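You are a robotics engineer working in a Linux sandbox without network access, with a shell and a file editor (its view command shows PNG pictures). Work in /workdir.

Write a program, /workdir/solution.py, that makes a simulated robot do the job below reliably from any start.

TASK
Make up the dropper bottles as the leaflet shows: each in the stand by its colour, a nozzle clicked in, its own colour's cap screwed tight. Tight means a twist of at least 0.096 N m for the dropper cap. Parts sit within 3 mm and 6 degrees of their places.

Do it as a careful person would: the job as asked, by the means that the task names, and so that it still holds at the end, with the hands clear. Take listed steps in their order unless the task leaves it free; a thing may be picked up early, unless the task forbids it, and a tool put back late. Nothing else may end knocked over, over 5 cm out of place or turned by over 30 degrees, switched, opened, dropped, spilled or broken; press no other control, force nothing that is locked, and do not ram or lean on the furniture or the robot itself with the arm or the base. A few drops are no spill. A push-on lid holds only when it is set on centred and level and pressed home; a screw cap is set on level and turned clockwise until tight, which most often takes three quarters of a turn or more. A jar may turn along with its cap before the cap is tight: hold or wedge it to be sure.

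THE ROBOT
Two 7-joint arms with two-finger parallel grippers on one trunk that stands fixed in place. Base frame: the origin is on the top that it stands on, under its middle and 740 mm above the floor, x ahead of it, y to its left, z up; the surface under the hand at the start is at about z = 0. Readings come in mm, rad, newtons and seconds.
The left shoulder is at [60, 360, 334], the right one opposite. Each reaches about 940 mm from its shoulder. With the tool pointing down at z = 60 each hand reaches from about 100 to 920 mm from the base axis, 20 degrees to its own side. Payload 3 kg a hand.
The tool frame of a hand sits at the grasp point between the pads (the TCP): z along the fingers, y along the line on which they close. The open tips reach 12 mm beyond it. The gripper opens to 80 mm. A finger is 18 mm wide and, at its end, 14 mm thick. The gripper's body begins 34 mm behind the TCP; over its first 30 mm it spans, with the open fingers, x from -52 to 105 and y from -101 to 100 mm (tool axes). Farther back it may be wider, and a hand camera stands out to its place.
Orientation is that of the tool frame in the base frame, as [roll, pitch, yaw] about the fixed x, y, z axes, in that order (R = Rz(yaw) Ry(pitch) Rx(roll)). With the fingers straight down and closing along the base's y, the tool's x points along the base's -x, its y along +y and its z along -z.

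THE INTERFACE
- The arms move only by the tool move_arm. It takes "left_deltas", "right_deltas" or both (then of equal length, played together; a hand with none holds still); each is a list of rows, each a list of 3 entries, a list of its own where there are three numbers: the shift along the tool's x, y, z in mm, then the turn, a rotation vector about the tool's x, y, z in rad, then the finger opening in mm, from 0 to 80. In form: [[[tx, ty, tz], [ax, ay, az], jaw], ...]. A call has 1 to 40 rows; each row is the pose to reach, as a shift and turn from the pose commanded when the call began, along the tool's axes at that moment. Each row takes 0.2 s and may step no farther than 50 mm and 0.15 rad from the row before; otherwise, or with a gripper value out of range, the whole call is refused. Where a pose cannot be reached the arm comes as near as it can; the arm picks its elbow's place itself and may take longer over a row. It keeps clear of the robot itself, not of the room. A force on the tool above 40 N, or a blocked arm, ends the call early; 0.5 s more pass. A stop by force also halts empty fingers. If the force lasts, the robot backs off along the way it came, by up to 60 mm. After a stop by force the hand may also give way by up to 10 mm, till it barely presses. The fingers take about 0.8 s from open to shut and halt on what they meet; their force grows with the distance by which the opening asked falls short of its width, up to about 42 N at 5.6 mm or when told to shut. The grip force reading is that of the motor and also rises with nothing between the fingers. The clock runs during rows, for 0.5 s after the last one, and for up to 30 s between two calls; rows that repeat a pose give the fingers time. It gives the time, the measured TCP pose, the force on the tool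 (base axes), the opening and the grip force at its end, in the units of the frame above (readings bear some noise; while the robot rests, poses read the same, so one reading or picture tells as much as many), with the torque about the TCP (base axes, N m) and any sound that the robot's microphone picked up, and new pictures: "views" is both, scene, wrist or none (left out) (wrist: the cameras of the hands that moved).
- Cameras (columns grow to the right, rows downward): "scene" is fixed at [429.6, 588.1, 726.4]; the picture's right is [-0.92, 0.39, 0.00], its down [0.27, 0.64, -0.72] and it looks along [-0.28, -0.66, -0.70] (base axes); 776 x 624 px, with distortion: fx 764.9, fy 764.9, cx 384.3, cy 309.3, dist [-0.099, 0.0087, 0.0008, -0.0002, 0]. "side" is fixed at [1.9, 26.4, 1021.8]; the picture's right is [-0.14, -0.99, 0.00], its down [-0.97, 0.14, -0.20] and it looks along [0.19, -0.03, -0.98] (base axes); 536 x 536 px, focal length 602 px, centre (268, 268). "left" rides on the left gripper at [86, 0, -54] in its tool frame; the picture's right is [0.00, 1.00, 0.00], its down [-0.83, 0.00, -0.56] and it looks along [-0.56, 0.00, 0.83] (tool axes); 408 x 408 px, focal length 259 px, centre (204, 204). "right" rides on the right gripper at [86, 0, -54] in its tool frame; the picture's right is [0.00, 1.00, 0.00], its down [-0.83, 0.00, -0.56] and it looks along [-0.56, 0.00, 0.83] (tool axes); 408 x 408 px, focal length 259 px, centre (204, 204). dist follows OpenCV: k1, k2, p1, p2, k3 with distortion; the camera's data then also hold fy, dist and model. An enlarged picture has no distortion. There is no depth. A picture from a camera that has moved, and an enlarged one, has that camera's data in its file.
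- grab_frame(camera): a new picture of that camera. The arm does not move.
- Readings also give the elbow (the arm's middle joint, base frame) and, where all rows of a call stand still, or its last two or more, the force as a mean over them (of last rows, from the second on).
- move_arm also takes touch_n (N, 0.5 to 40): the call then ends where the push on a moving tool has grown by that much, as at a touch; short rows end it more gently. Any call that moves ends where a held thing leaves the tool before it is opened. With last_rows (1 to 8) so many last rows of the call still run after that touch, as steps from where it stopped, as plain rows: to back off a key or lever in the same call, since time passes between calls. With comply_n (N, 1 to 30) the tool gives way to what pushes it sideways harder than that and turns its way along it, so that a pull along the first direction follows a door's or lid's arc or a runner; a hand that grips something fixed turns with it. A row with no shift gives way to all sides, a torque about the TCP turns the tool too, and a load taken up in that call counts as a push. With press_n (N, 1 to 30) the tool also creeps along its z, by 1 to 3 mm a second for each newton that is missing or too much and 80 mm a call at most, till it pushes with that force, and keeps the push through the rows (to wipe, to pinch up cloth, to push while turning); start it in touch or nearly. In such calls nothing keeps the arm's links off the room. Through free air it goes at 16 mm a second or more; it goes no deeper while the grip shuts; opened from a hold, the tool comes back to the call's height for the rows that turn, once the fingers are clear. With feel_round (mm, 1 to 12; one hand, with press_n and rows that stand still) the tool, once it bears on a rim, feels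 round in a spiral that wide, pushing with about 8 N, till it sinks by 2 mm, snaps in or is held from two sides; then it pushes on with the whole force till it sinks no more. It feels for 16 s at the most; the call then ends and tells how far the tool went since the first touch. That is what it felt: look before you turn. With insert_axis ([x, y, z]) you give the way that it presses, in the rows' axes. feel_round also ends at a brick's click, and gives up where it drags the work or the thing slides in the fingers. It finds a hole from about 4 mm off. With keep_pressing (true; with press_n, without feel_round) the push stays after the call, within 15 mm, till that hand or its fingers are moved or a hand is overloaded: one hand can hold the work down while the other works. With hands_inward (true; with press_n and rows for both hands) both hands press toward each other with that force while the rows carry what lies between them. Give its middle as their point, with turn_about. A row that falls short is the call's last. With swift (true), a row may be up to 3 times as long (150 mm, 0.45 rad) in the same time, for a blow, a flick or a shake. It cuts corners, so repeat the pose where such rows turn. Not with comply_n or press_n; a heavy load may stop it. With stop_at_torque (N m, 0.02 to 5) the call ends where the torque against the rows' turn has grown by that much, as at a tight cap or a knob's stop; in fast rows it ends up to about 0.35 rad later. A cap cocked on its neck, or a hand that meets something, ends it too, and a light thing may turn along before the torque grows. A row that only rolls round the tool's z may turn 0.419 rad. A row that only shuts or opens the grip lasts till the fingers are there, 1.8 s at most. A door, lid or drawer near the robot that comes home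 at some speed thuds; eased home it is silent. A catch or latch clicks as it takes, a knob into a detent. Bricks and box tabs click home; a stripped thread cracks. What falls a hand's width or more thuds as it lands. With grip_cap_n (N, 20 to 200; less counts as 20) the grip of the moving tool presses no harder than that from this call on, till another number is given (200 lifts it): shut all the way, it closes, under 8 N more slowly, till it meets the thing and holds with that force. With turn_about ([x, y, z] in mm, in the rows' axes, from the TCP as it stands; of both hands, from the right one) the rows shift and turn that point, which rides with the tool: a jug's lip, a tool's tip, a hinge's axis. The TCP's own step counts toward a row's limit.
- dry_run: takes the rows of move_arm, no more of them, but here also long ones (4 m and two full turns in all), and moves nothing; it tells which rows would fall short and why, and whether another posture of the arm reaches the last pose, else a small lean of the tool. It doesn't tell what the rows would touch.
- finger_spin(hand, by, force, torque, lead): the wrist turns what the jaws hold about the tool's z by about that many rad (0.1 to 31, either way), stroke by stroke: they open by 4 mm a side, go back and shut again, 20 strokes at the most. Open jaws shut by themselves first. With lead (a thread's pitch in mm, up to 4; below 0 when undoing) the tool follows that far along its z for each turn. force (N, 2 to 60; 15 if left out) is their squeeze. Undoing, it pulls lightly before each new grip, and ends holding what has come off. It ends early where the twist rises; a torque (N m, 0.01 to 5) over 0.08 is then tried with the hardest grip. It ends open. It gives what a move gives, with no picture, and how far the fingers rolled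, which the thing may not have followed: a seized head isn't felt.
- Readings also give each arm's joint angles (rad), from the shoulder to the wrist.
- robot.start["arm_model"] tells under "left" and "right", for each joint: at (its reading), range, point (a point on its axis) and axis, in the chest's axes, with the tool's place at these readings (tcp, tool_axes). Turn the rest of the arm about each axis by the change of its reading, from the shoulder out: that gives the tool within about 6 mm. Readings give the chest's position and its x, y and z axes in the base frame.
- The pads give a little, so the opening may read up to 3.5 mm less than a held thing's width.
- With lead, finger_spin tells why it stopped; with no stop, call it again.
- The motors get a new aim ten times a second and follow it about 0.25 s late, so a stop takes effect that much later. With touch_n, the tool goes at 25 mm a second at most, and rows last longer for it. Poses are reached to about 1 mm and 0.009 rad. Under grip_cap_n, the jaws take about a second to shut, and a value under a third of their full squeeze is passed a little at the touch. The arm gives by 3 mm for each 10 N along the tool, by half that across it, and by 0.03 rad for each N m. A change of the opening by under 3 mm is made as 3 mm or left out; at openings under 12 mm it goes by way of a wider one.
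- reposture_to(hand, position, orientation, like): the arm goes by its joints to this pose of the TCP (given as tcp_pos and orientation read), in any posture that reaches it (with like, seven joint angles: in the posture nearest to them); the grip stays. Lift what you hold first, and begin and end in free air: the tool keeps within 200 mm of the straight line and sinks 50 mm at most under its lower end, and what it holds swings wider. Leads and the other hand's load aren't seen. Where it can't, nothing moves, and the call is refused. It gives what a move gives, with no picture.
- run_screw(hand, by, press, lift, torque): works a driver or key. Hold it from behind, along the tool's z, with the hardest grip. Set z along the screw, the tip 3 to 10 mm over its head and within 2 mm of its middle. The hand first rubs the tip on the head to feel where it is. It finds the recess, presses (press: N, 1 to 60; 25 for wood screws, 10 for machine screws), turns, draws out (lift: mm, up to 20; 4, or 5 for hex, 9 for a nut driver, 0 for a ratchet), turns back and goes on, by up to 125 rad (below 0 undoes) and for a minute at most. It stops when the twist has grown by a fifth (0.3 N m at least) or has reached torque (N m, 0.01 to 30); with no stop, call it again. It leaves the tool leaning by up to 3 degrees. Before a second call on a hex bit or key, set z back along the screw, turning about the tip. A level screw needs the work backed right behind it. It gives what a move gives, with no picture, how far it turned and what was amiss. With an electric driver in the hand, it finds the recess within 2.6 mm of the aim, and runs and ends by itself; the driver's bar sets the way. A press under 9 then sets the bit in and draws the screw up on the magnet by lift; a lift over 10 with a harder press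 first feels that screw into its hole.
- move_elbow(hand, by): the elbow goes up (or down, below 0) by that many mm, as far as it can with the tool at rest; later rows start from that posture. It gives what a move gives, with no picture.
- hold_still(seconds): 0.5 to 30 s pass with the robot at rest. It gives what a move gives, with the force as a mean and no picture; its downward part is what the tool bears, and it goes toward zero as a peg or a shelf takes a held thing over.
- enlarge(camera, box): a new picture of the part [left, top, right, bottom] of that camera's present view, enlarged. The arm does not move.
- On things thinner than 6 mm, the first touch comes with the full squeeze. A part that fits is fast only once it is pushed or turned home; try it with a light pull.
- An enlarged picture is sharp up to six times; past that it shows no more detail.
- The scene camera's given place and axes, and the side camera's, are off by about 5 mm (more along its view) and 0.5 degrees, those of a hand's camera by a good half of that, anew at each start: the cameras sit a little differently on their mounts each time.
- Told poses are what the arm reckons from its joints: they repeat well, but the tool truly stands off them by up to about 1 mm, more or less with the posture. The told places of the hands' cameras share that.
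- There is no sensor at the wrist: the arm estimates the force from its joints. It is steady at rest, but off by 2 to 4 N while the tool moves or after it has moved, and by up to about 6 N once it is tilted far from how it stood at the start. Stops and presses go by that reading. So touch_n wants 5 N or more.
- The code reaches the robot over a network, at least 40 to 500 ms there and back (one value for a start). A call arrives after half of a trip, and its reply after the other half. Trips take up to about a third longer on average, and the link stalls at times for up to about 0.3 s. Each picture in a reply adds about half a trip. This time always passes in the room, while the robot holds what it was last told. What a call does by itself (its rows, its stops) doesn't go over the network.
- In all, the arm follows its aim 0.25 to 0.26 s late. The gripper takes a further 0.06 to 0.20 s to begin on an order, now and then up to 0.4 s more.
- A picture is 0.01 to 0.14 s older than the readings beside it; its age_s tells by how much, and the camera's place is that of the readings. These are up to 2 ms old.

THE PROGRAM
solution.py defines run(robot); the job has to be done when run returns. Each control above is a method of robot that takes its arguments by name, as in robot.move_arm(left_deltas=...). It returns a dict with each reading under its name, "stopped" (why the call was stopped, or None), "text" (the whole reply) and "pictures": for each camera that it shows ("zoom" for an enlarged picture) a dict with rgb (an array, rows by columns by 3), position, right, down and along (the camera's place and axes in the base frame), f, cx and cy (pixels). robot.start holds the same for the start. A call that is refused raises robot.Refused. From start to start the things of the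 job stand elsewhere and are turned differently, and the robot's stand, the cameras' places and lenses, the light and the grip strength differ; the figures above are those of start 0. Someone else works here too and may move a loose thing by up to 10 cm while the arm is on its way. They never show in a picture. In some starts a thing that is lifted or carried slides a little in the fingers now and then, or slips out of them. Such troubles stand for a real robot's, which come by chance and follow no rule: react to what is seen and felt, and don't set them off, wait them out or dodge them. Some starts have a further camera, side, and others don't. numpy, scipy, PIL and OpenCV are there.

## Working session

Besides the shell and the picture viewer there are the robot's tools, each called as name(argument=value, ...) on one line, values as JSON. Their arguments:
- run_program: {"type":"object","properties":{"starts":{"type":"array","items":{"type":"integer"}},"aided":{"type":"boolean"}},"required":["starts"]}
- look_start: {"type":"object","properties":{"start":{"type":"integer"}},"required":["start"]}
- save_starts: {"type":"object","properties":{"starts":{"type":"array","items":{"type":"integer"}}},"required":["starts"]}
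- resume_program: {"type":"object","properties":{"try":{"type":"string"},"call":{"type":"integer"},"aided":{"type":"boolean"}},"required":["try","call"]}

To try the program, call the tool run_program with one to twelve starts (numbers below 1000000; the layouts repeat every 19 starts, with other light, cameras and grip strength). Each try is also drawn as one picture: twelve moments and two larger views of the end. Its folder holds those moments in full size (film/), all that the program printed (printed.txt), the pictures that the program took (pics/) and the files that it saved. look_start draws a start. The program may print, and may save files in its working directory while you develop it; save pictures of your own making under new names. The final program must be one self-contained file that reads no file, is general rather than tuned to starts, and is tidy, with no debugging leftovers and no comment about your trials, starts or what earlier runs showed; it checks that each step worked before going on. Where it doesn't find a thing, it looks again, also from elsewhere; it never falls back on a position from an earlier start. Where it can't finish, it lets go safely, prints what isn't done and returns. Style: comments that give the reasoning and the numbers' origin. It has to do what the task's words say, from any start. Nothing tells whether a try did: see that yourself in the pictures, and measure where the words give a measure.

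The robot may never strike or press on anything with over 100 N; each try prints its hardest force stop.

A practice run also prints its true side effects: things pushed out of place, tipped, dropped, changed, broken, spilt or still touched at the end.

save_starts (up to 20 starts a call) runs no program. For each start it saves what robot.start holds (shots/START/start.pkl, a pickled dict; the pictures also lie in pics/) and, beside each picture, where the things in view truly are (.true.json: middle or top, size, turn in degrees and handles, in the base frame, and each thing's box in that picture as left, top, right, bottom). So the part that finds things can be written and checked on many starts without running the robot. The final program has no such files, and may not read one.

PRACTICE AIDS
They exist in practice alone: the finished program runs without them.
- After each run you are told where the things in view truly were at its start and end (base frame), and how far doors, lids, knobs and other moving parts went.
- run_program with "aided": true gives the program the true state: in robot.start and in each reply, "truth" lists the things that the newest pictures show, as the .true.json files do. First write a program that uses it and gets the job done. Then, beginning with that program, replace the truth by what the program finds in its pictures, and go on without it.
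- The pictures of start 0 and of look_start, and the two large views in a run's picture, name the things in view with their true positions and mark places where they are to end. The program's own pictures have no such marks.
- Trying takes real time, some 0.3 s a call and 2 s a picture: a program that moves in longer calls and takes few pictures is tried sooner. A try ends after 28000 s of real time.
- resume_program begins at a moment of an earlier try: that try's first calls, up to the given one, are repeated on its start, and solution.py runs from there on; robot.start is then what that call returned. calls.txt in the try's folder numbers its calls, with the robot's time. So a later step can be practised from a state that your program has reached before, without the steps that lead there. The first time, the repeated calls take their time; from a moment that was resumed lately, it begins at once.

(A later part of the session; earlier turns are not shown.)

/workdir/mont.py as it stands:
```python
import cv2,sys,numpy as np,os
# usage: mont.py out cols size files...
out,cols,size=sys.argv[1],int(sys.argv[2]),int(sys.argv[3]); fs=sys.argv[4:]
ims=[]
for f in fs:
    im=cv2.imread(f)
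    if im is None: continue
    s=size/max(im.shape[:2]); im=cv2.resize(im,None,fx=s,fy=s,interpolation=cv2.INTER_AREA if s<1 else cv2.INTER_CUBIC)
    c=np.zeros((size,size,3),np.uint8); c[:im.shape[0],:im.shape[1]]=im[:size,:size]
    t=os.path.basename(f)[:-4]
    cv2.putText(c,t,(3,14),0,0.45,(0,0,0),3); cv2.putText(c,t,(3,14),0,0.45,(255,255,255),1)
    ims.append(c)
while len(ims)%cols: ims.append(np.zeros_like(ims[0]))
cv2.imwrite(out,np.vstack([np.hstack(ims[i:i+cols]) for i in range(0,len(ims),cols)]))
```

View /workdir/v/a.png

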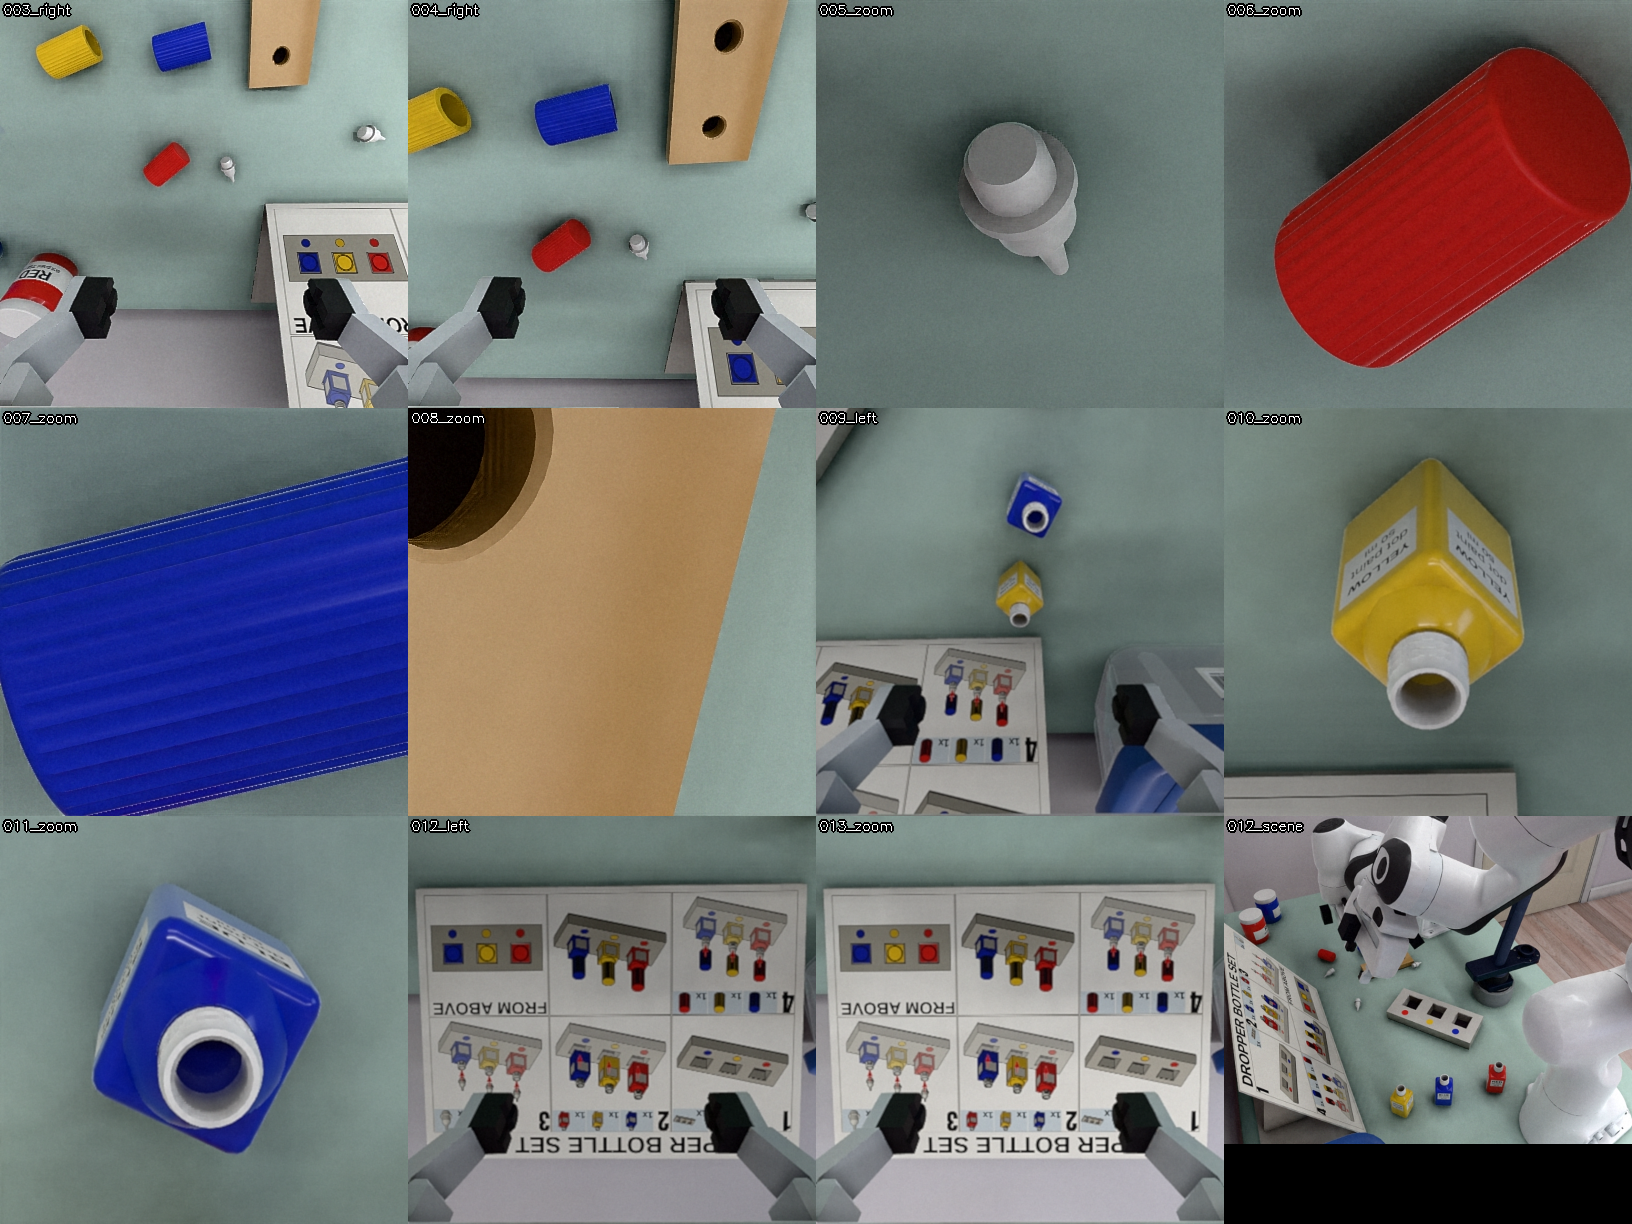

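View /workdir/v/b.png

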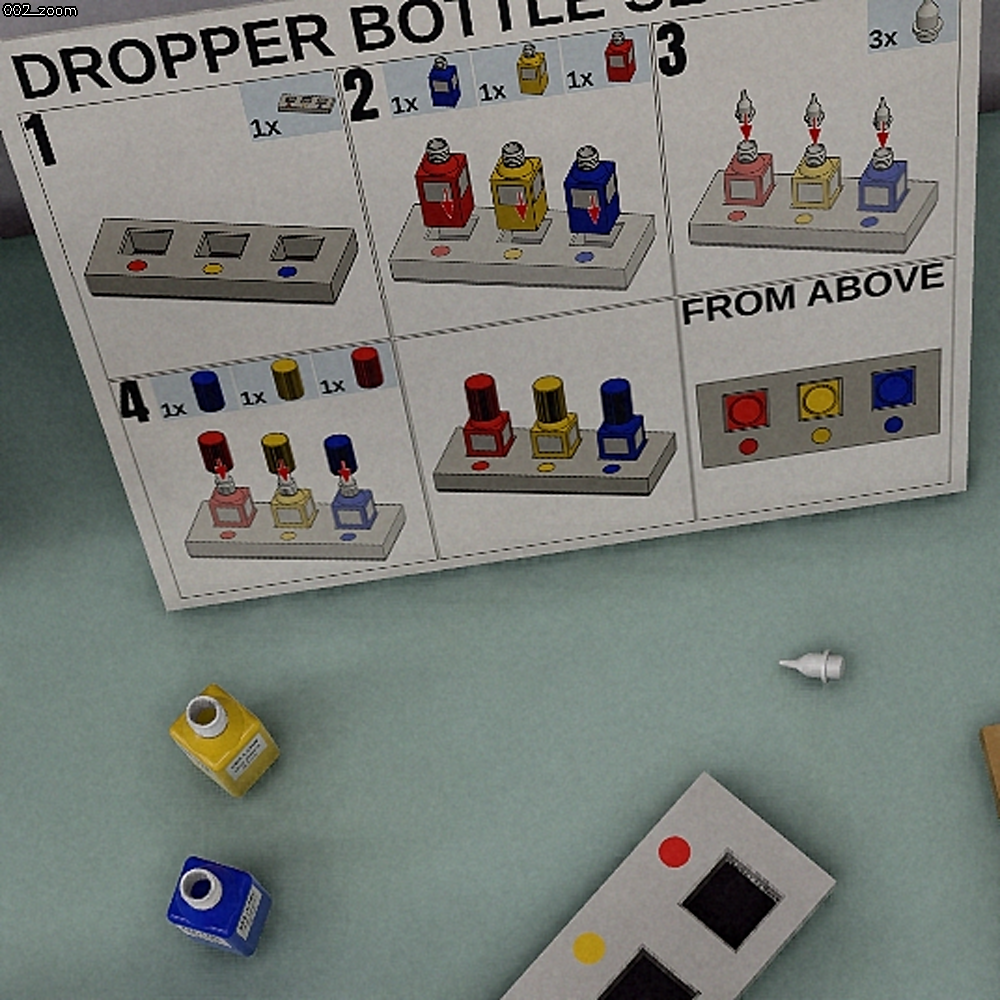

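```bash
cd /workdir; cat > exbase.py <<'E'
import numpy as np, cv2, pickle
from scipy.spatial.transform import Rotation as Rot
def pose(r,h): return np.array(r[h+'_tcp_pos'],float), Rot.from_euler('xyz',r[h+'_orientation']).as_matrix()
def brief(r,h):
    return f"t={r['t']} {h} p={r[h+'_tcp_pos']} o={r[h+'_orientation']} F={r[h+'_contact_force']} M={r[h+'_moment']} w={r[h+'_grip_width']} g={r[h+'_grasp_force']} q={r[h+'_joint angles']} stop={r['stopped']}"
LOG=[]
class A:
    def __init__(s,robot):
        s.r=robot; s.last=robot.start; s.cmd={h:pose(s.last,h) for h in ('left','right')}; s.jaw={'left':80,'right':80}
        LOG.append(('start',s.last))
    def go(s,h,p=None,R=None,jaw=None,step=40,hold=1,**kw):
        p0,R0=s.cmd[h]
        p=p0 if p is None else np.array(p,float); R=R0 if R is None else R
        jaw=s.jaw[h] if jaw is None else jaw
        d=R0.T@(p-p0); w=Rot.from_matrix(R0.T@R).as_rotvec()
        n=int(max(1,np.ceil(np.linalg.norm(d)/step),np.ceil(np.linalg.norm(w)/0.13)))
        rows=[[list(d*k/n),list(w*k/n),jaw] for k in list(range(1,n+1))+[n]*hold]
        s.last=s.r.move_arm(**{h+'_deltas':rows},**kw); s.jaw[h]=jaw
        s.cmd[h]=(p,R)
        pm,Rm=pose(s.last,h)
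        if s.last['stopped'] or np.linalg.norm(pm-p)>3 or Rot.from_matrix(Rm.T@R).magnitude()>0.03:
            s.cmd[h]=(pm,Rm); print('OFF', np.round(pm-p,1), s.extra())
        elif s.extra(): print(s.extra())
        LOG.append(('move',s.last))
        print(brief(s.last,h)); return s.last
    def extra(s):
        return [l for l in s.last['text'].split('\n') if not l.startswith(('t:','left_','right_','chest','left joints','right joints'))]
    def rep(s,h,p,R,like=None):
        kw={} if like is None else {'like':list(like)}
        s.last=s.r.reposture_to(hand=h,position=list(map(float,p)),orientation=list(Rot.from_matrix(R).as_euler('xyz')),**kw)
        s.cmd[h]=(np.array(p,float),R); LOG.append(('move',s.last)); print('rep',brief(s.last,h),s.extra()); return s.last
    def pic(s,c):
        r=s.r.grab_frame(camera=c); LOG.append(('pic',c,s.last,r)); return r['pictures'][c]
    def cam(s,h):
        p,R=pose(s.last,h)
        return dict(position=p+R@[86,0,-54],right=R@[0,1,0],down=R@[-.827,0,-.562],along=R@[-.562,0,.827],f=258.8,cx=204,cy=204)
    def zoom(s,h,p,half=34):
        u,v=proj(s.cam(h),p); u=int(np.clip(u,half,408-half)); v=int(np.clip(v,half,408-half))
        r=s.r.enlarge(camera=h,box=[u-half,v-half,u+half,v+half]); LOG.append(('zoom',h,s.last,r)); return r['pictures']['zoom']
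    def save(s): pickle.dump(LOG,open('log.pkl','wb'))
def down(yaw,tilt=0):
    return Rot.from_euler('z',yaw).as_matrix()@Rot.from_euler('y',tilt).as_matrix()@np.diag([-1.,1,-1])
def frame(z,x):
    z=np.array(z,float); z/=np.linalg.norm(z); x=np.array(x,float); x-=z*(x@z); x/=np.linalg.norm(x)
    return np.c_[x,np.cross(z,x),z]
def proj(c,p):
    d=np.array(p)-c['position']; z=d@c['along']
    return c['cx']+c['f']*(d@c['right'])/z, c['cy']+c['f']*(d@c['down'])/z
E
cat exbase.py > solution.py; cat >> solution.py <<'E'
def run(robot):
    a=A(robot)
    H=np.array([330,0,330.])
    RL=frame([0,-1,-1],[0,1,-1]); RR=frame([0,1,-1],[0,-1,-1])
    a.go('left',[400,200,400],down(0)); a.go('right',[400,-200,400],down(0))
    a.go('left',H-120*RL[:,2],RL,jaw=12)
    a.go('right',H-120*RR[:,2],RR,jaw=30,views='both')
    a.go('left',H-0*RL[:,2],RL,views='both')
    for d in (80,60,40,30,22):
        a.go('right',H-d*RR[:,2],RR,step=10,views='both' if d in(60,22) else 'none')
    a.pic('left'); a.pic('side')
    a.go('right',H-120*RR[:,2],RR)
    RR2=frame([0,1,-1],[-1,0,0])
    a.go('right',H-120*RR[:,2],RR2,views='both')
    for d in (80,60,40,30,22):
        a.go('right',H-d*RR[:,2],RR2,step=10,views='both' if d in(60,22) else 'none')
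    a.pic('left'); a.pic('side')
    a.go('right',H-150*RR[:,2],RR2)
    # side view of the left hand
    a.go('left',[330,100,300],down(0),jaw=40)
    a.go('right',[350,-200,330],frame([0,1,0.4],[0,0,-1]),views='both')
    a.go('right',[350,-200,330],frame([0,1,-0.0],[0,0,-1]),views='wrist')
    a.save()
E
```

```text
(no output)
```

run_program(starts=[1])

```text
start 1: the program ran to its end; ended at 38 s after 25 calls; force stops 0; side effects: none; picture: runs/003_start1/film.png
truly, at the start (base frame, mm): bottle stand middle [350.0, 29.0, 13.0], turned 48.0 degrees; paint bottle middle [245.0, 188.0, 39.0], turned -118.0 degrees; paint bottle middle [421.0, 212.0, 39.0], turned 36.0 degrees; paint bottle middle [121.0, 53.0, 39.0], turned 84.0 degrees; dropper nozzle middle [203.0, -149.0, 6.0], turned -25.0 degrees; dropper cap middle [411.0, -350.0, 13.0], turned -57.0 degrees; dropper nozzle middle [296.0, -118.0, 6.0], turned -177.0 degrees; dropper cap middle [141.0, -183.0, 13.0], turned 129.0 degrees; dropper nozzle middle [413.0, -217.0, 6.0], turned 133.0 degrees; dropper cap middle [222.0, -266.0, 13.0], turned -81.0 degrees; dropper leaflet middle [587.0, -85.0, 133.0], turned -85.0 degrees; box lid middle [595.0, 460.0, 147.0], turned -90.0 degrees; paint pot middle [630.0, -470.0, 44.0], turned -93.0 degrees; nozzle holder middle [330.0, -175.0, 8.0], turned -90.0 degrees; paint pot middle [580.0, -560.0, 44.0], turned -66.0 degrees; storage box middle [595.0, 460.0, 76.0], turned -90.0 degrees
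truly, at the end (base frame, mm): bottle stand middle [350.0, 29.0, 13.0], turned 48.0 degrees; paint bottle middle [245.0, 188.0, 39.0], turned -118.0 degrees; paint bottle middle [421.0, 212.0, 39.0], turned 36.0 degrees; paint bottle middle [121.0, 53.0, 39.0], turned 84.0 degrees; dropper nozzle middle [203.0, -149.0, 6.0], turned -25.0 degrees; dropper cap middle [411.0, -350.0, 13.0], turned -57.0 degrees; dropper nozzle middle [296.0, -118.0, 6.0], turned -177.0 degrees; dropper cap middle [141.0, -183.0, 13.0], turned 129.0 degrees; dropper nozzle middle [413.0, -217.0, 6.0], turned 133.0 degrees; dropper cap middle [222.0, -266.0, 13.0], turned -81.0 degrees; nozzle holder middle [330.0, -175.0, 8.0], turned -90.0 degrees; dropper leaflet middle [587.0, -85.0, 133.0], turned -85.0 degrees
 -1.349] stop=None
t=18.0 right p=[330.0, -15.6, 345.9] o=[3.14, 0.787, -1.574] F=[1.0, -2.1, 0.7] M=[-0.06, -0.19, -0.02] w=29.7 g=0.0 q=[1.204, -0.59, -0.36, 2.77, 0.784, 0.426, -1.37] stop=None
t=19.9 right p=[330.0, -85.2, 414.7] o=[3.14, 0.787, -1.574] F=[0.7, -0.7, -1.2] M=[0.12, -0.01, -0.09] w=29.7 g=0.1 q=[0.944, -0.853, -0.304, 2.775, 0.546, 0.738, -1.213] stop=None
t=23.2 right p=[329.9, -84.9, 414.8] o=[2.356, 0.004, -3.142] F=[1.0, -1.1, -0.2] M=[0.09, -0.19, -0.01] w=29.7 g=0.0 q=[0.627, -0.805, -0.035, 2.744, 0.819, 0.881, 0.157] stop=None
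t=24.9 right p=[329.7, -56.4, 386.5] o=[2.356, 0.004, -3.14] F=[2.2, -1.0, 0.1] M=[-0.21, -0.02, -0.05] w=29.7 g=0.0 q=[0.686, -0.71, 0.003, 2.754, 0.913, 0.763, 0.106] stop=None
t=26.1 right p=[329.4, -42.8, 372.6] o=[2.356, 0.004, -3.14] F=[1.4, -1.5, 0.7] M=[-0.09, -0.24, 0.08] w=29.7 g=0.1 q=[0.717, -0.658, 0.019, 2.752, 0.965, 0.705, 0.077] stop=None
t=27.3 right p=[329.7, -28.7, 358.3] o=[2.356, 0.004, -3.14] F=[1.7, -1.2, 0.3] M=[0.0, 0.0, 0.04] w=29.7 g=0.0 q=[0.75, -0.599, 0.031, 2.744, 1.023, 0.649, 0.038] stop=None
t=28.3 right p=[329.6, -21.3, 351.2] o=[2.356, 0.005, -3.14] F=[0.7, -1.1, -0.6] M=[-0.05, 0.01, -0.18] w=29.7 g=0.0 q=[0.768, -0.567, 0.038, 2.738, 1.054, 0.621, 0.017] stop=None
t=29.3 right p=[330.0, -15.5, 345.6] o=[2.356, 0.004, -3.14] F=[1.4, -2.0, -0.3] M=[0.13, 0.14, -0.22] w=29.7 g=0.0 q=[0.78, -0.541, 0.042, 2.731, 1.079, 0.6, 0.0] stop=None
t=31.1 right p=[329.7, -106.1, 435.6] o=[2.356, 0.005, -3.14] F=[1.4, -0.1, -0.8] M=[-0.01, 0.0, -0.05] w=29.7 g=0.1 q=[0.585, -0.859, -0.066, 2.723, 0.759, 0.972, 0.182] stop=None
t=34.7 left p=[330.4, 99.5, 300.7] o=[3.14, 0.0, -3.138] F=[-0.7, 0.1, -0.5] M=[-0.13, -0.11, 0.03] w=40.5 g=0.1 q=[0.459, -0.518, 0.3, 2.649, 0.173, 1.0, 0.63] stop=None
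OFF [-9.9 52.  58.7] ['right hand out of reach, approached as far as the arm can: row 7 (row 7: joint 4 at its end (1 is at the shoulder); short by 3.0 mm and 0.035 rad)']
t=36.7 right p=[340.1, -148.0, 388.7] o=[1.925, 0.735, 3.129] F=[1.8, -0.9, 0.5] M=[-0.17, 0.15, -0.09] w=29.7 g=0.2 q=[0.3, -0.99, 0.0, 3.033, 1.574, 0.963, -1.166] stop=None
OFF [-8.  49.1 55.3] ['right hand out of reach, approached as far as the arm can: row 1 (row 1: joint 4 at its end (1 is at the shoulder); short by 6.0 mm and 0.07 rad)']
t=37.6 right p=[342.0, -150.9, 385.3] o=[1.916, 0.798, -3.131] F=[1.5, -1.6, 1.2] M=[-0.24, 0.06, 0.08] w=29.7 g=0.0 q=[0.297, -0.965, -0.033, 3.033, 1.573, 0.991, -1.269] stop=None
```

```bash
cd /workdir; P=runs/003_start1/pics; ls runs/003_start1 $P | tr '\n' ' '; head -14 runs/003_start1/printed.txt | cut -c1-220; python3 mont.py v/a.png 4 480 $P/005_*.png $P/010_*.png $P/011*.png $P/019*.png $P/020*.png $P/021*.png $P/024*.png
```

```text
runs/003_start1: calls.txt film film.png log.pkl pics printed.txt solution.py  runs/003_start1/pics: 000_left.json 000_left.png 000_right.json 000_right.png 000_scene.json 000_scene.png 000_side.json 000_side.png 005_right.json 005_right.png 005_scene.json 005_scene.png 006_left.json 006_left.png 006_scene.json 006_scene.png 008_right.json 008_right.png 008_scene.json 008_scene.png 011_right.json 011_right.png 011_scene.json 011_scene.png 012_left.json 012_left.png 013_side.json 013_side.png 015_right.json 015_right.png 015_scene.json 015_scene.png 017_right.json 017_right.png 017_scene.json 017_scene.png 020_right.json 020_right.png 020_scene.json 020_scene.png 021_left.json 021_left.png 022_side.json 022_side.png 026_right.json 026_right.png 026_scene.json 026_scene.png 027_right.json 027_right.png t=1.8 left p=[399.2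, 200.1, 399.8] o=[3.141, 0.002, -3.141] F=[0.3, 0.8, 0.4] M=[-0.12, -0.07, 0.08] w=80.0 g=0.1 q=[0.33, -0.583, 0.093, 2.456, 0.054, 1.265, 0.391] stop=None
t=3.4 right p=[399.6, -200.1, 399.9] o=[3.142, 0.002, 3.141] F=[0.6, -0.4, -0.5] M=[0.14, -0.05, 0.04] w=80.0 g=0.1 q=[0.166, -0.595, 0.229, 2.454, 0.133, 1.274, 0.318] stop=None
t=6.9 left p=[329.5, 84.6, 415.2] o=[-3.141, 0.785, 1.569] F=[-0.3, 0.6, -0.8] M=[-0.07, 0.18, 0.03] w=12.4 g=0.0 q=[1.1, -0.904, -0.445, 2.787, 0.353, 0.684, -1.073] stop=None
t=10.5 right p=[329.8, -84.8, 414.8] o=[-3.141, 0.787, -1.573] F=[2.2, -1.6, 0.0] M=[0.07, -0.2, 0.11] w=29.7 g=0.1 q=[0.946, -0.853, -0.305, 2.775, 0.546, 0.737, -1.213] stop=None
t=12.0 left p=[329.9, 0.7, 329.4] o=[-3.141, 0.785, 1.571] F=[0.8, 0.1, -0.8] M=[-0.08, 0.11, 0.11] w=12.4 g=0.0 q=[1.491, -0.592, -0.616, 2.782, 0.595, 0.283, -1.246] stop=None
t=13.6 right p=[330.2, -56.8, 386.2] o=[3.14, 0.787, -1.574] F=[1.5, -1.1, -0.1] M=[-0.06, 0.12, -0.04] w=29.7 g=0.1 q=[1.033, -0.756, -0.309, 2.789, 0.623, 0.606, -1.26] stop=None
t=14.8 right p=[330.0, -42.6, 372.3] o=[-3.141, 0.787, -1.574] F=[2.2, -1.9, -0.1] M=[0.01, -0.16, 0.16] w=29.7 g=0.1 q=[1.084, -0.703, -0.319, 2.789, 0.67, 0.541, -1.29] stop=None
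t=16.0 right p=[329.7, -28.6, 358.0] o=[3.14, 0.787, -1.574] F=[0.7, -1.6, -0.2] M=[-0.07, -0.15, 0.07] w=29.7 g=0.1 q=[1.145, -0.644, -0.337, 2.782, 0.726, 0.478, -1.328] stop=None
t=17.0 right p=[329.5, -21.7, 351.4] o=[3.14, 0.787, -1.574] F=[0.9, -1.8, 0.4] M=[-0.04, -0.09, -0.04] w=29.7 g=0.0 q=[1.176, -0.616, -0.347, 2.779, 0.756, 0.447, -1.349] stop=None
t=18.0 right p=[330.0, -15.6, 345.9] o=[3.14, 0.787, -1.574] F=[1.0, -2.1, 0.7] M=[-0.06, -0.19, -0.02] w=29.7 g=0.0 q=[1.204, -0.59, -0.36, 2.77, 0.784, 0.426, -1.37] stop=None
t=19.9 right p=[330.0, -85.2, 414.7] o=[3.14, 0.787, -1.574] F=[0.7, -0.7, -1.2] M=[0.12, -0.01, -0.09] w=29.7 g=0.1 q=[0.944, -0.853, -0.304, 2.775, 0.546, 0.738, -1.213] stop=None
t=23.2 right p=[329.9, -84.9, 414.8] o=[2.356, 0.004, -3.142] F=[1.0, -1.1, -0.2] M=[0.09, -0.19, -0.01] w=29.7 g=0.0 q=[0.627, -0.805, -0.035, 2.744, 0.819, 0.881, 0.157] stop=None
t=24.9 right p=[329.7, -56.4, 386.5] o=[2.356, 0.004, -3.14] F=[2.2, -1.0, 0.1] M=[-0.21, -0.02, -0.05] w=29.7 g=0.0 q=[0.686, -0.71, 0.003, 2.754, 0.913, 0.763, 0.106] stop=None
t=26.1 right p=[329.4, -42.8, 372.6] o=[2.356, 0.004, -3.14] F=[1.4, -1.5, 0.7] M=[-0.09, -0.24, 0.08] w=29.7 g=0.1 q=[0.717, -0.658, 0.019, 2.752, 0.965, 0.705, 0.077] stop=None[ WARN:0@0.027] global loadsave.cpp:275 findDecoder imread_('runs/003_start1/pics/010_*.png'): can't open/read file: check file path/integrity
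[ WARN:0@0.045] global loadsave.cpp:275 findDecoder imread_('runs/003_start1/pics/019*.png'): can't open/read file: check file path/integrity
[ WARN:0@0.067] global loadsave.cpp:275 findDecoder imread_('runs/003_start1/pics/024*.png'): can't open/read file: check file path/integrity
```

View /workdir/v/a.png

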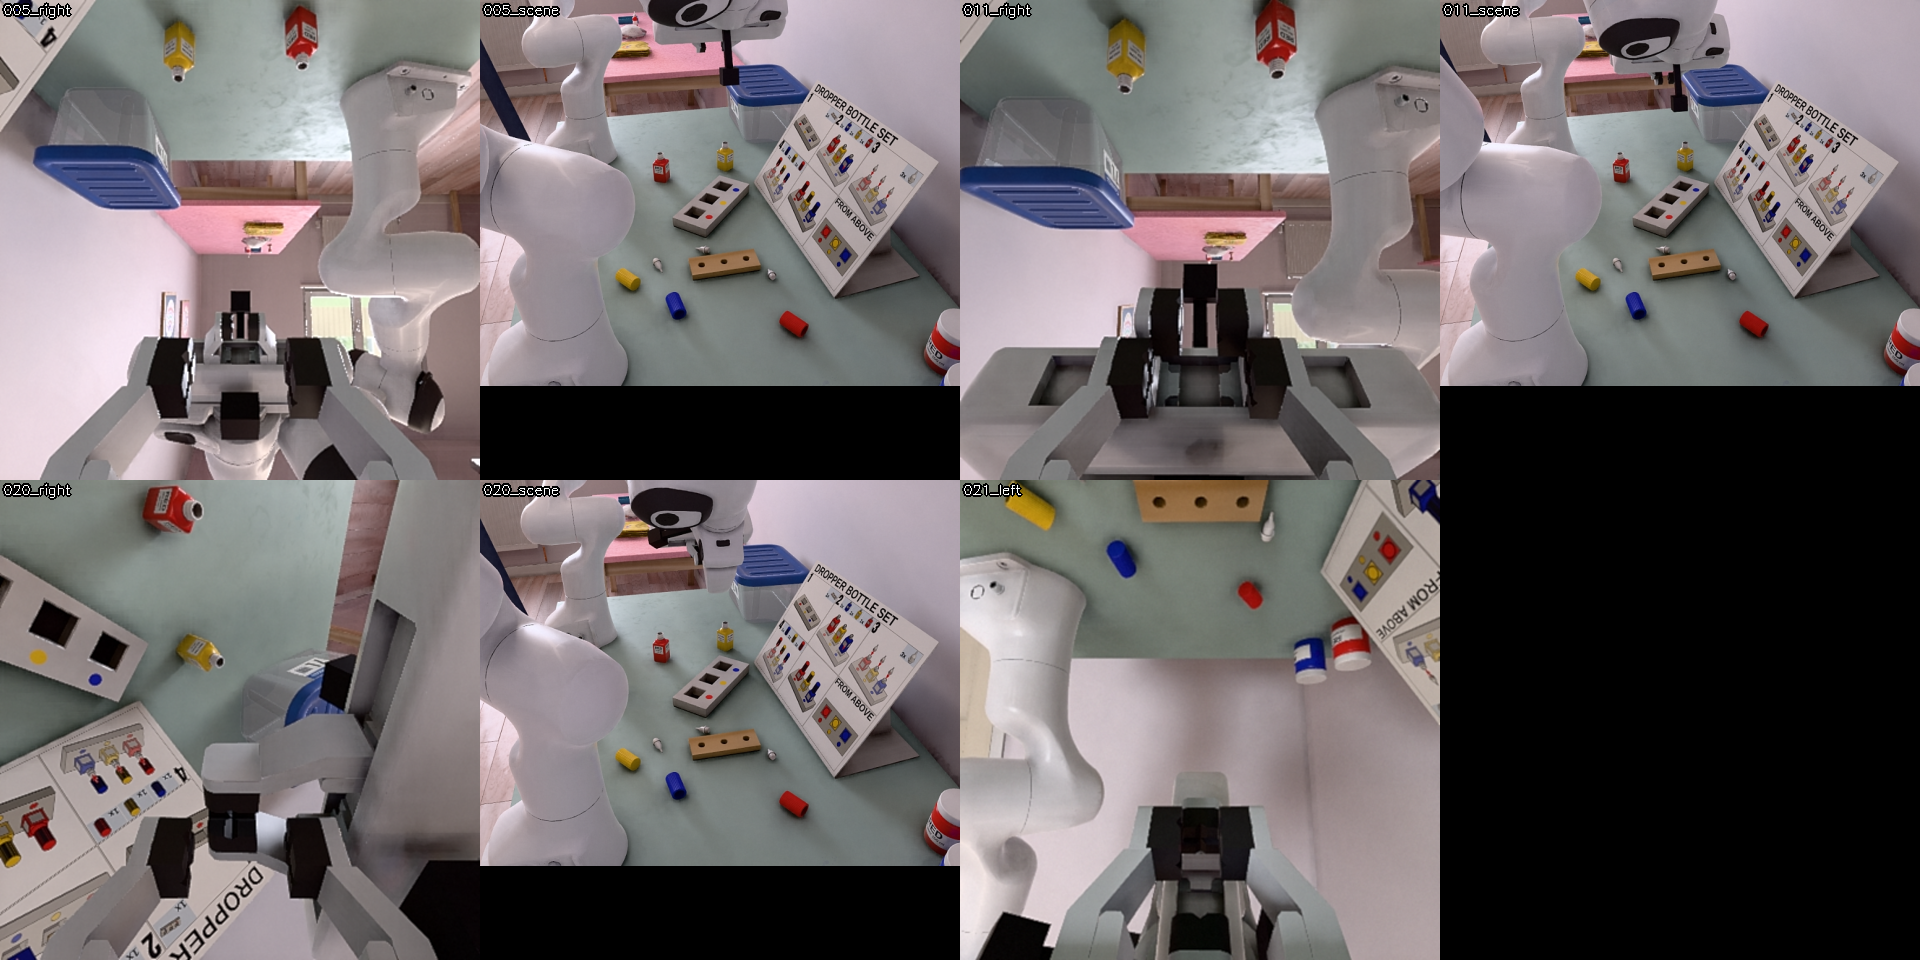

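```bash
cd /workdir; P=runs/003_start1/pics; python3 mont.py v/a.png 3 640 $P/026_right.png $P/026_scene.png $P/027_right.png $P/013_side.png $P/022_side.png $P/017_right.png
```

```text
(no output)
```

View /workdir/v/a.png

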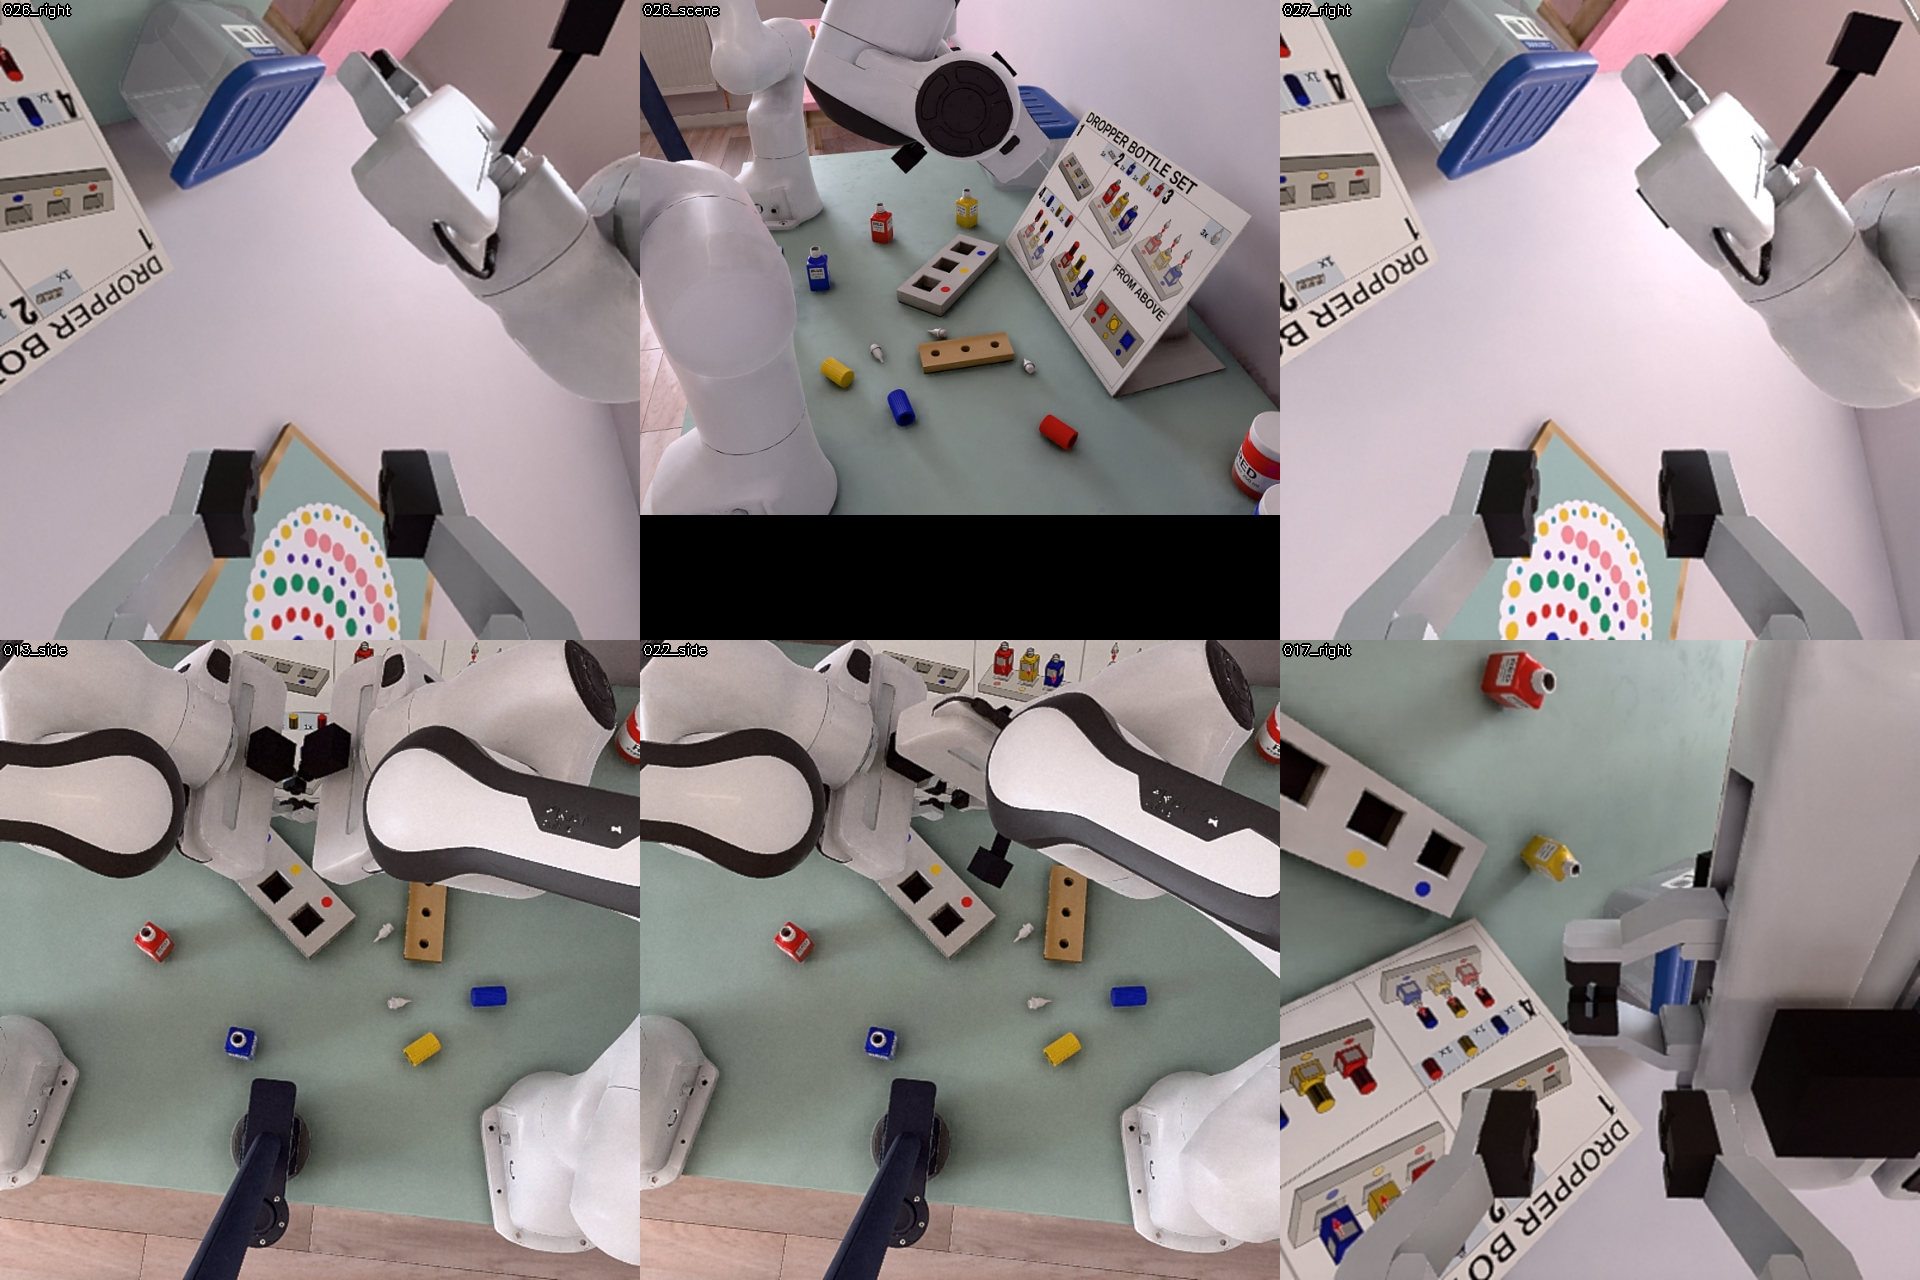

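```bash
cd /workdir; cat exbase.py > solution.py; cat >> solution.py <<'E'
def run(robot):
    a=A(robot)
    a.go('left',[420,330,380],down(0))
    h='right'
    a.go(h,[380,-300,220],down(0))
    for jaw in (80,55,30,14,0):
        a.go(h,jaw=jaw,hold=5)
        p,R=pose(a.last,h)
        for s in ((-1,1) if jaw>10 else (0,)):
            a.zoom(h,p+R@[0,s*(jaw/2+5),3],half=40)
    a.go(h,jaw=80,hold=5)
    S=np.array([350,29,26.]); c,s=np.cos(np.radians(48)),np.sin(np.radians(48)); ex=np.array([c,s,0]); ey=np.array([-s,c,0])
    for yaw,z,off in ((0,140,0),(1.57,140,0),(2.6,170,0),(1.0,220,20),(-0.8,170,0),(0,260,40)):
        R=down(yaw)
        a.go(h,S+[0,0,z]+R[:,0]*-off,R,views='wrist')
        for k in (-1,0,1): a.zoom(h,S+k*60*ex,half=68)
    N=np.array([296,-118,6.])
    for yaw,z,off in ((0,70,0),(0,80,-70),(1.57,70,0),(1.57,80,-70),(0.8,70,0),(-0.8,70,0)):
        R=down(yaw)
        a.go(h,N+[0,0,z]+R[:,0]*off,R)
        a.zoom(h,N,half=40)
    a.go(h,[330,-175,120],down(0),views='wrist')
    for k in (-1,0,1): a.zoom(h,[330+45*k,-175,16],half=40)
    N=np.array([411,-350,13.])
    for yaw,z,off in ((0,80,0),(0.55,80,-60),(1.57,80,0),(-1.0,80,0)):
        R=down(yaw)
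        a.go(h,N+[0,0,z]+R[:,0]*off,R)
        a.zoom(h,N,half=56)
    a.go(h,[400,-300,300],down(0))
    a.go(h,[300,100,250],down(1.0))
    N=np.array([245,188,50.])
    for yaw,z,off in ((1.08,110,0),(1.08,90,60),(1.08,110,-80),(2.65,90,60),(-0.49,100,60)):
        R=down(yaw)
        a.go(h,N+[0,0,z]+R[:,0]*off,R)
        a.zoom(h,N,half=80); a.zoom(h,N+[0,0,22],half=34)
    a.save()
E
```

```text
(no output)
```

run_program(starts=[1])

```text
start 1: the program ran to its end; ended at 83 s after 82 calls; force stops 0; side effects: none; picture: runs/004_start1/film.png
truly, at the start (base frame, mm): bottle stand middle [350.0, 29.0, 13.0], turned 48.0 degrees; paint bottle middle [245.0, 188.0, 39.0], turned -118.0 degrees; paint bottle middle [421.0, 212.0, 39.0], turned 36.0 degrees; paint bottle middle [121.0, 53.0, 39.0], turned 84.0 degrees; dropper nozzle middle [203.0, -149.0, 6.0], turned -25.0 degrees; dropper cap middle [411.0, -350.0, 13.0], turned -57.0 degrees; dropper nozzle middle [296.0, -118.0, 6.0], turned -177.0 degrees; dropper cap middle [141.0, -183.0, 13.0], turned 129.0 degrees; dropper nozzle middle [413.0, -217.0, 6.0], turned 133.0 degrees; dropper cap middle [222.0, -266.0, 13.0], turned -81.0 degrees; dropper leaflet middle [587.0, -85.0, 133.0], turned -85.0 degrees; box lid middle [595.0, 460.0, 147.0], turned -90.0 degrees; paint pot middle [630.0, -470.0, 44.0], turned -93.0 degrees; nozzle holder middle [330.0, -175.0, 8.0], turned -90.0 degrees; paint pot middle [580.0, -560.0, 44.0], turned -66.0 degrees; storage box middle [595.0, 460.0, 76.0], turned -90.0 degrees
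truly, at the end (base frame, mm): bottle stand middle [350.0, 29.0, 13.0], turned 48.0 degrees; paint bottle middle [245.0, 188.0, 39.0], turned -118.0 degrees; paint bottle middle [421.0, 212.0, 39.0], turned 36.0 degrees; paint bottle middle [121.0, 53.0, 39.0], turned 84.0 degrees; dropper nozzle middle [203.0, -149.0, 6.0], turned -25.0 degrees; dropper cap middle [411.0, -350.0, 13.0], turned -57.0 degrees; dropper nozzle middle [296.0, -118.0, 6.0], turned -177.0 degrees; dropper cap middle [141.0, -183.0, 13.0], turned 129.0 degrees; dropper nozzle middle [413.0, -217.0, 6.0], turned 133.0 degrees; dropper cap middle [222.0, -266.0, 13.0], turned -81.0 degrees; box lid middle [595.0, 460.0, 147.0], turned -90.0 degrees; storage box middle [595.0, 460.0, 76.0], turned -90.0 degrees; nozzle holder middle [330.0, -175.0, 8.0], turned -90.0 degrees
 right p=[296.3, -117.6, 76.4] o=[3.141, 0.002, -2.339] F=[0.0, 0.5, -0.9] M=[0.02, -0.02, -0.21] w=80.0 g=0.1 q=[-0.024, 0.073, 0.75, 2.899, -0.265, 0.192, 0.182] stop=None
t=49.6 right p=[296.3, -117.9, 76.2] o=[3.142, 0.004, 2.339] F=[-0.1, -0.4, -0.9] M=[-0.04, -0.14, -0.08] w=80.0 g=0.1 q=[0.236, 0.059, 0.515, 2.902, -0.176, 0.188, 1.726] stop=None
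t=51.9 right p=[330.1, -174.5, 119.6] o=[-3.14, -0.002, -3.139] F=[0.5, 0.0, -0.1] M=[-0.08, 0.18, -0.11] w=80.0 g=0.1 q=[0.255, -0.173, 0.401, 2.95, 0.192, 0.361, 0.469] stop=None
t=54.0 right p=[410.9, -350.1, 92.4] o=[-3.14, -0.003, -3.141] F=[0.0, 1.0, -1.3] M=[-0.13, -0.18, -0.02] w=80.0 g=0.1 q=[-0.061, 0.007, 0.089, 2.873, -0.009, 0.264, 0.037] stop=None
t=55.9 right p=[462.6, -318.4, 93.0] o=[3.14, 0.0, -2.587] F=[-0.1, -0.7, 0.2] M=[0.07, 0.0, -0.17] w=80.0 g=0.1 q=[-0.054, 0.115, 0.147, 2.707, -0.047, 0.323, -0.419] stop=None
t=58.5 right p=[411.6, -349.4, 92.7] o=[-3.14, 0.005, -1.571] F=[0.4, 0.4, -0.1] M=[0.07, 0.1, -0.18] w=80.0 g=0.1 q=[-0.173, 0.007, 0.202, 2.875, 0.012, 0.258, -1.552] stop=None
t=63.3 right p=[411.2, -349.3, 92.6] o=[3.14, 0.002, 2.141] F=[0.8, 0.3, -0.1] M=[-0.01, 0.1, -0.06] w=80.0 g=0.1 q=[-0.126, 0.007, 0.154, 2.875, -0.009, 0.257, 1.037] stop=None
t=65.8 right p=[399.9, -299.9, 299.9] o=[3.14, 0.002, -3.14] F=[0.0, 0.2, -0.6] M=[0.17, 0.12, 0.09] w=80.0 g=0.1 q=[0.072, -0.609, 0.101, 2.737, 0.07, 1.012, 0.115] stop=None
t=68.8 right p=[299.8, 100.0, 249.7] o=[3.138, 0.002, -2.141] F=[-0.5, -0.7, 0.3] M=[0.1, -0.47, 0.05] w=80.0 g=0.0 q=[0.518, 0.021, 0.571, 2.276, -0.009, 0.846, 0.096] stop=None
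t=70.3 right p=[245.1, 188.2, 159.8] o=[-3.14, 0.004, -2.058] F=[0.3, -0.6, 0.5] M=[0.09, -0.03, 0.1] w=80.0 g=0.1 q=[0.698, 0.384, 0.559, 2.107, -0.309, 0.724, 0.372] stop=None
t=71.7 right p=[216.6, 135.2, 140.7] o=[-3.14, 0.005, -2.06] F=[1.6, -0.4, 0.2] M=[-0.03, 0.23, 0.07] w=80.0 g=0.0 q=[0.663, 0.274, 0.585, 2.33, -0.274, 0.593, 0.377] stop=None
t=73.5 right p=[282.9, 258.7, 160.4] o=[-3.14, 0.004, -2.06] F=[0.2, -0.5, 0.4] M=[-0.08, -0.24, -0.12] w=80.0 g=0.1 q=[0.78, 0.59, 0.501, 1.775, -0.363, 0.866, 0.365] stop=None
t=77.0 right p=[298.2, 159.9, 140.0] o=[-3.136, 0.0, -0.494] F=[-0.1, -0.3, 0.8] M=[-0.04, -0.19, -0.09] w=80.0 g=0.0 q=[0.351, 0.499, 0.801, 2.121, -0.541, 0.73, -1.141] stop=None
t=83.0 right p=[192.9, 216.6, 150.2] o=[3.14, -0.002, 2.65] F=[0.4, -0.8, 0.6] M=[0.14, -0.05, -0.18] w=80.0 g=0.1 q=[1.059, 0.393, 0.29, 2.065, -0.168, 0.705, 1.95] stop=None
```

```bash
cd /workdir; P=runs/004_start1/pics; ls $P/*zoom.png | xargs -n1 basename | tr '\n' ' '; Z=($(ls $P/*zoom.png)); python3 mont.py v/a.png 4 408 ${Z[@]:0:12}; python3 mont.py v/b.png 5 380 ${Z[@]:27:23}
```

```text
005_zoom.png 006_zoom.png 008_zoom.png 009_zoom.png 011_zoom.png 012_zoom.png 015_zoom.png 016_zoom.png 018_zoom.png 022_zoom.png 023_zoom.png 024_zoom.png 026_zoom.png 027_zoom.png 028_zoom.png 031_zoom.png 032_zoom.png 033_zoom.png 035_zoom.png 036_zoom.png 037_zoom.png 040_zoom.png 041_zoom.png 042_zoom.png 044_zoom.png 045_zoom.png 046_zoom.png 048_zoom.png 051_zoom.png 053_zoom.png 056_zoom.png 058_zoom.png 061_zoom.png 063_zoom.png 064_zoom.png 065_zoom.png 067_zoom.png 070_zoom.png 072_zoom.png 075_zoom.png 080_zoom.png 081_zoom.png 083_zoom.png 084_zoom.png 086_zoom.png 087_zoom.png 090_zoom.png 091_zoom.png 094_zoom.png 095_zoom.png 
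```

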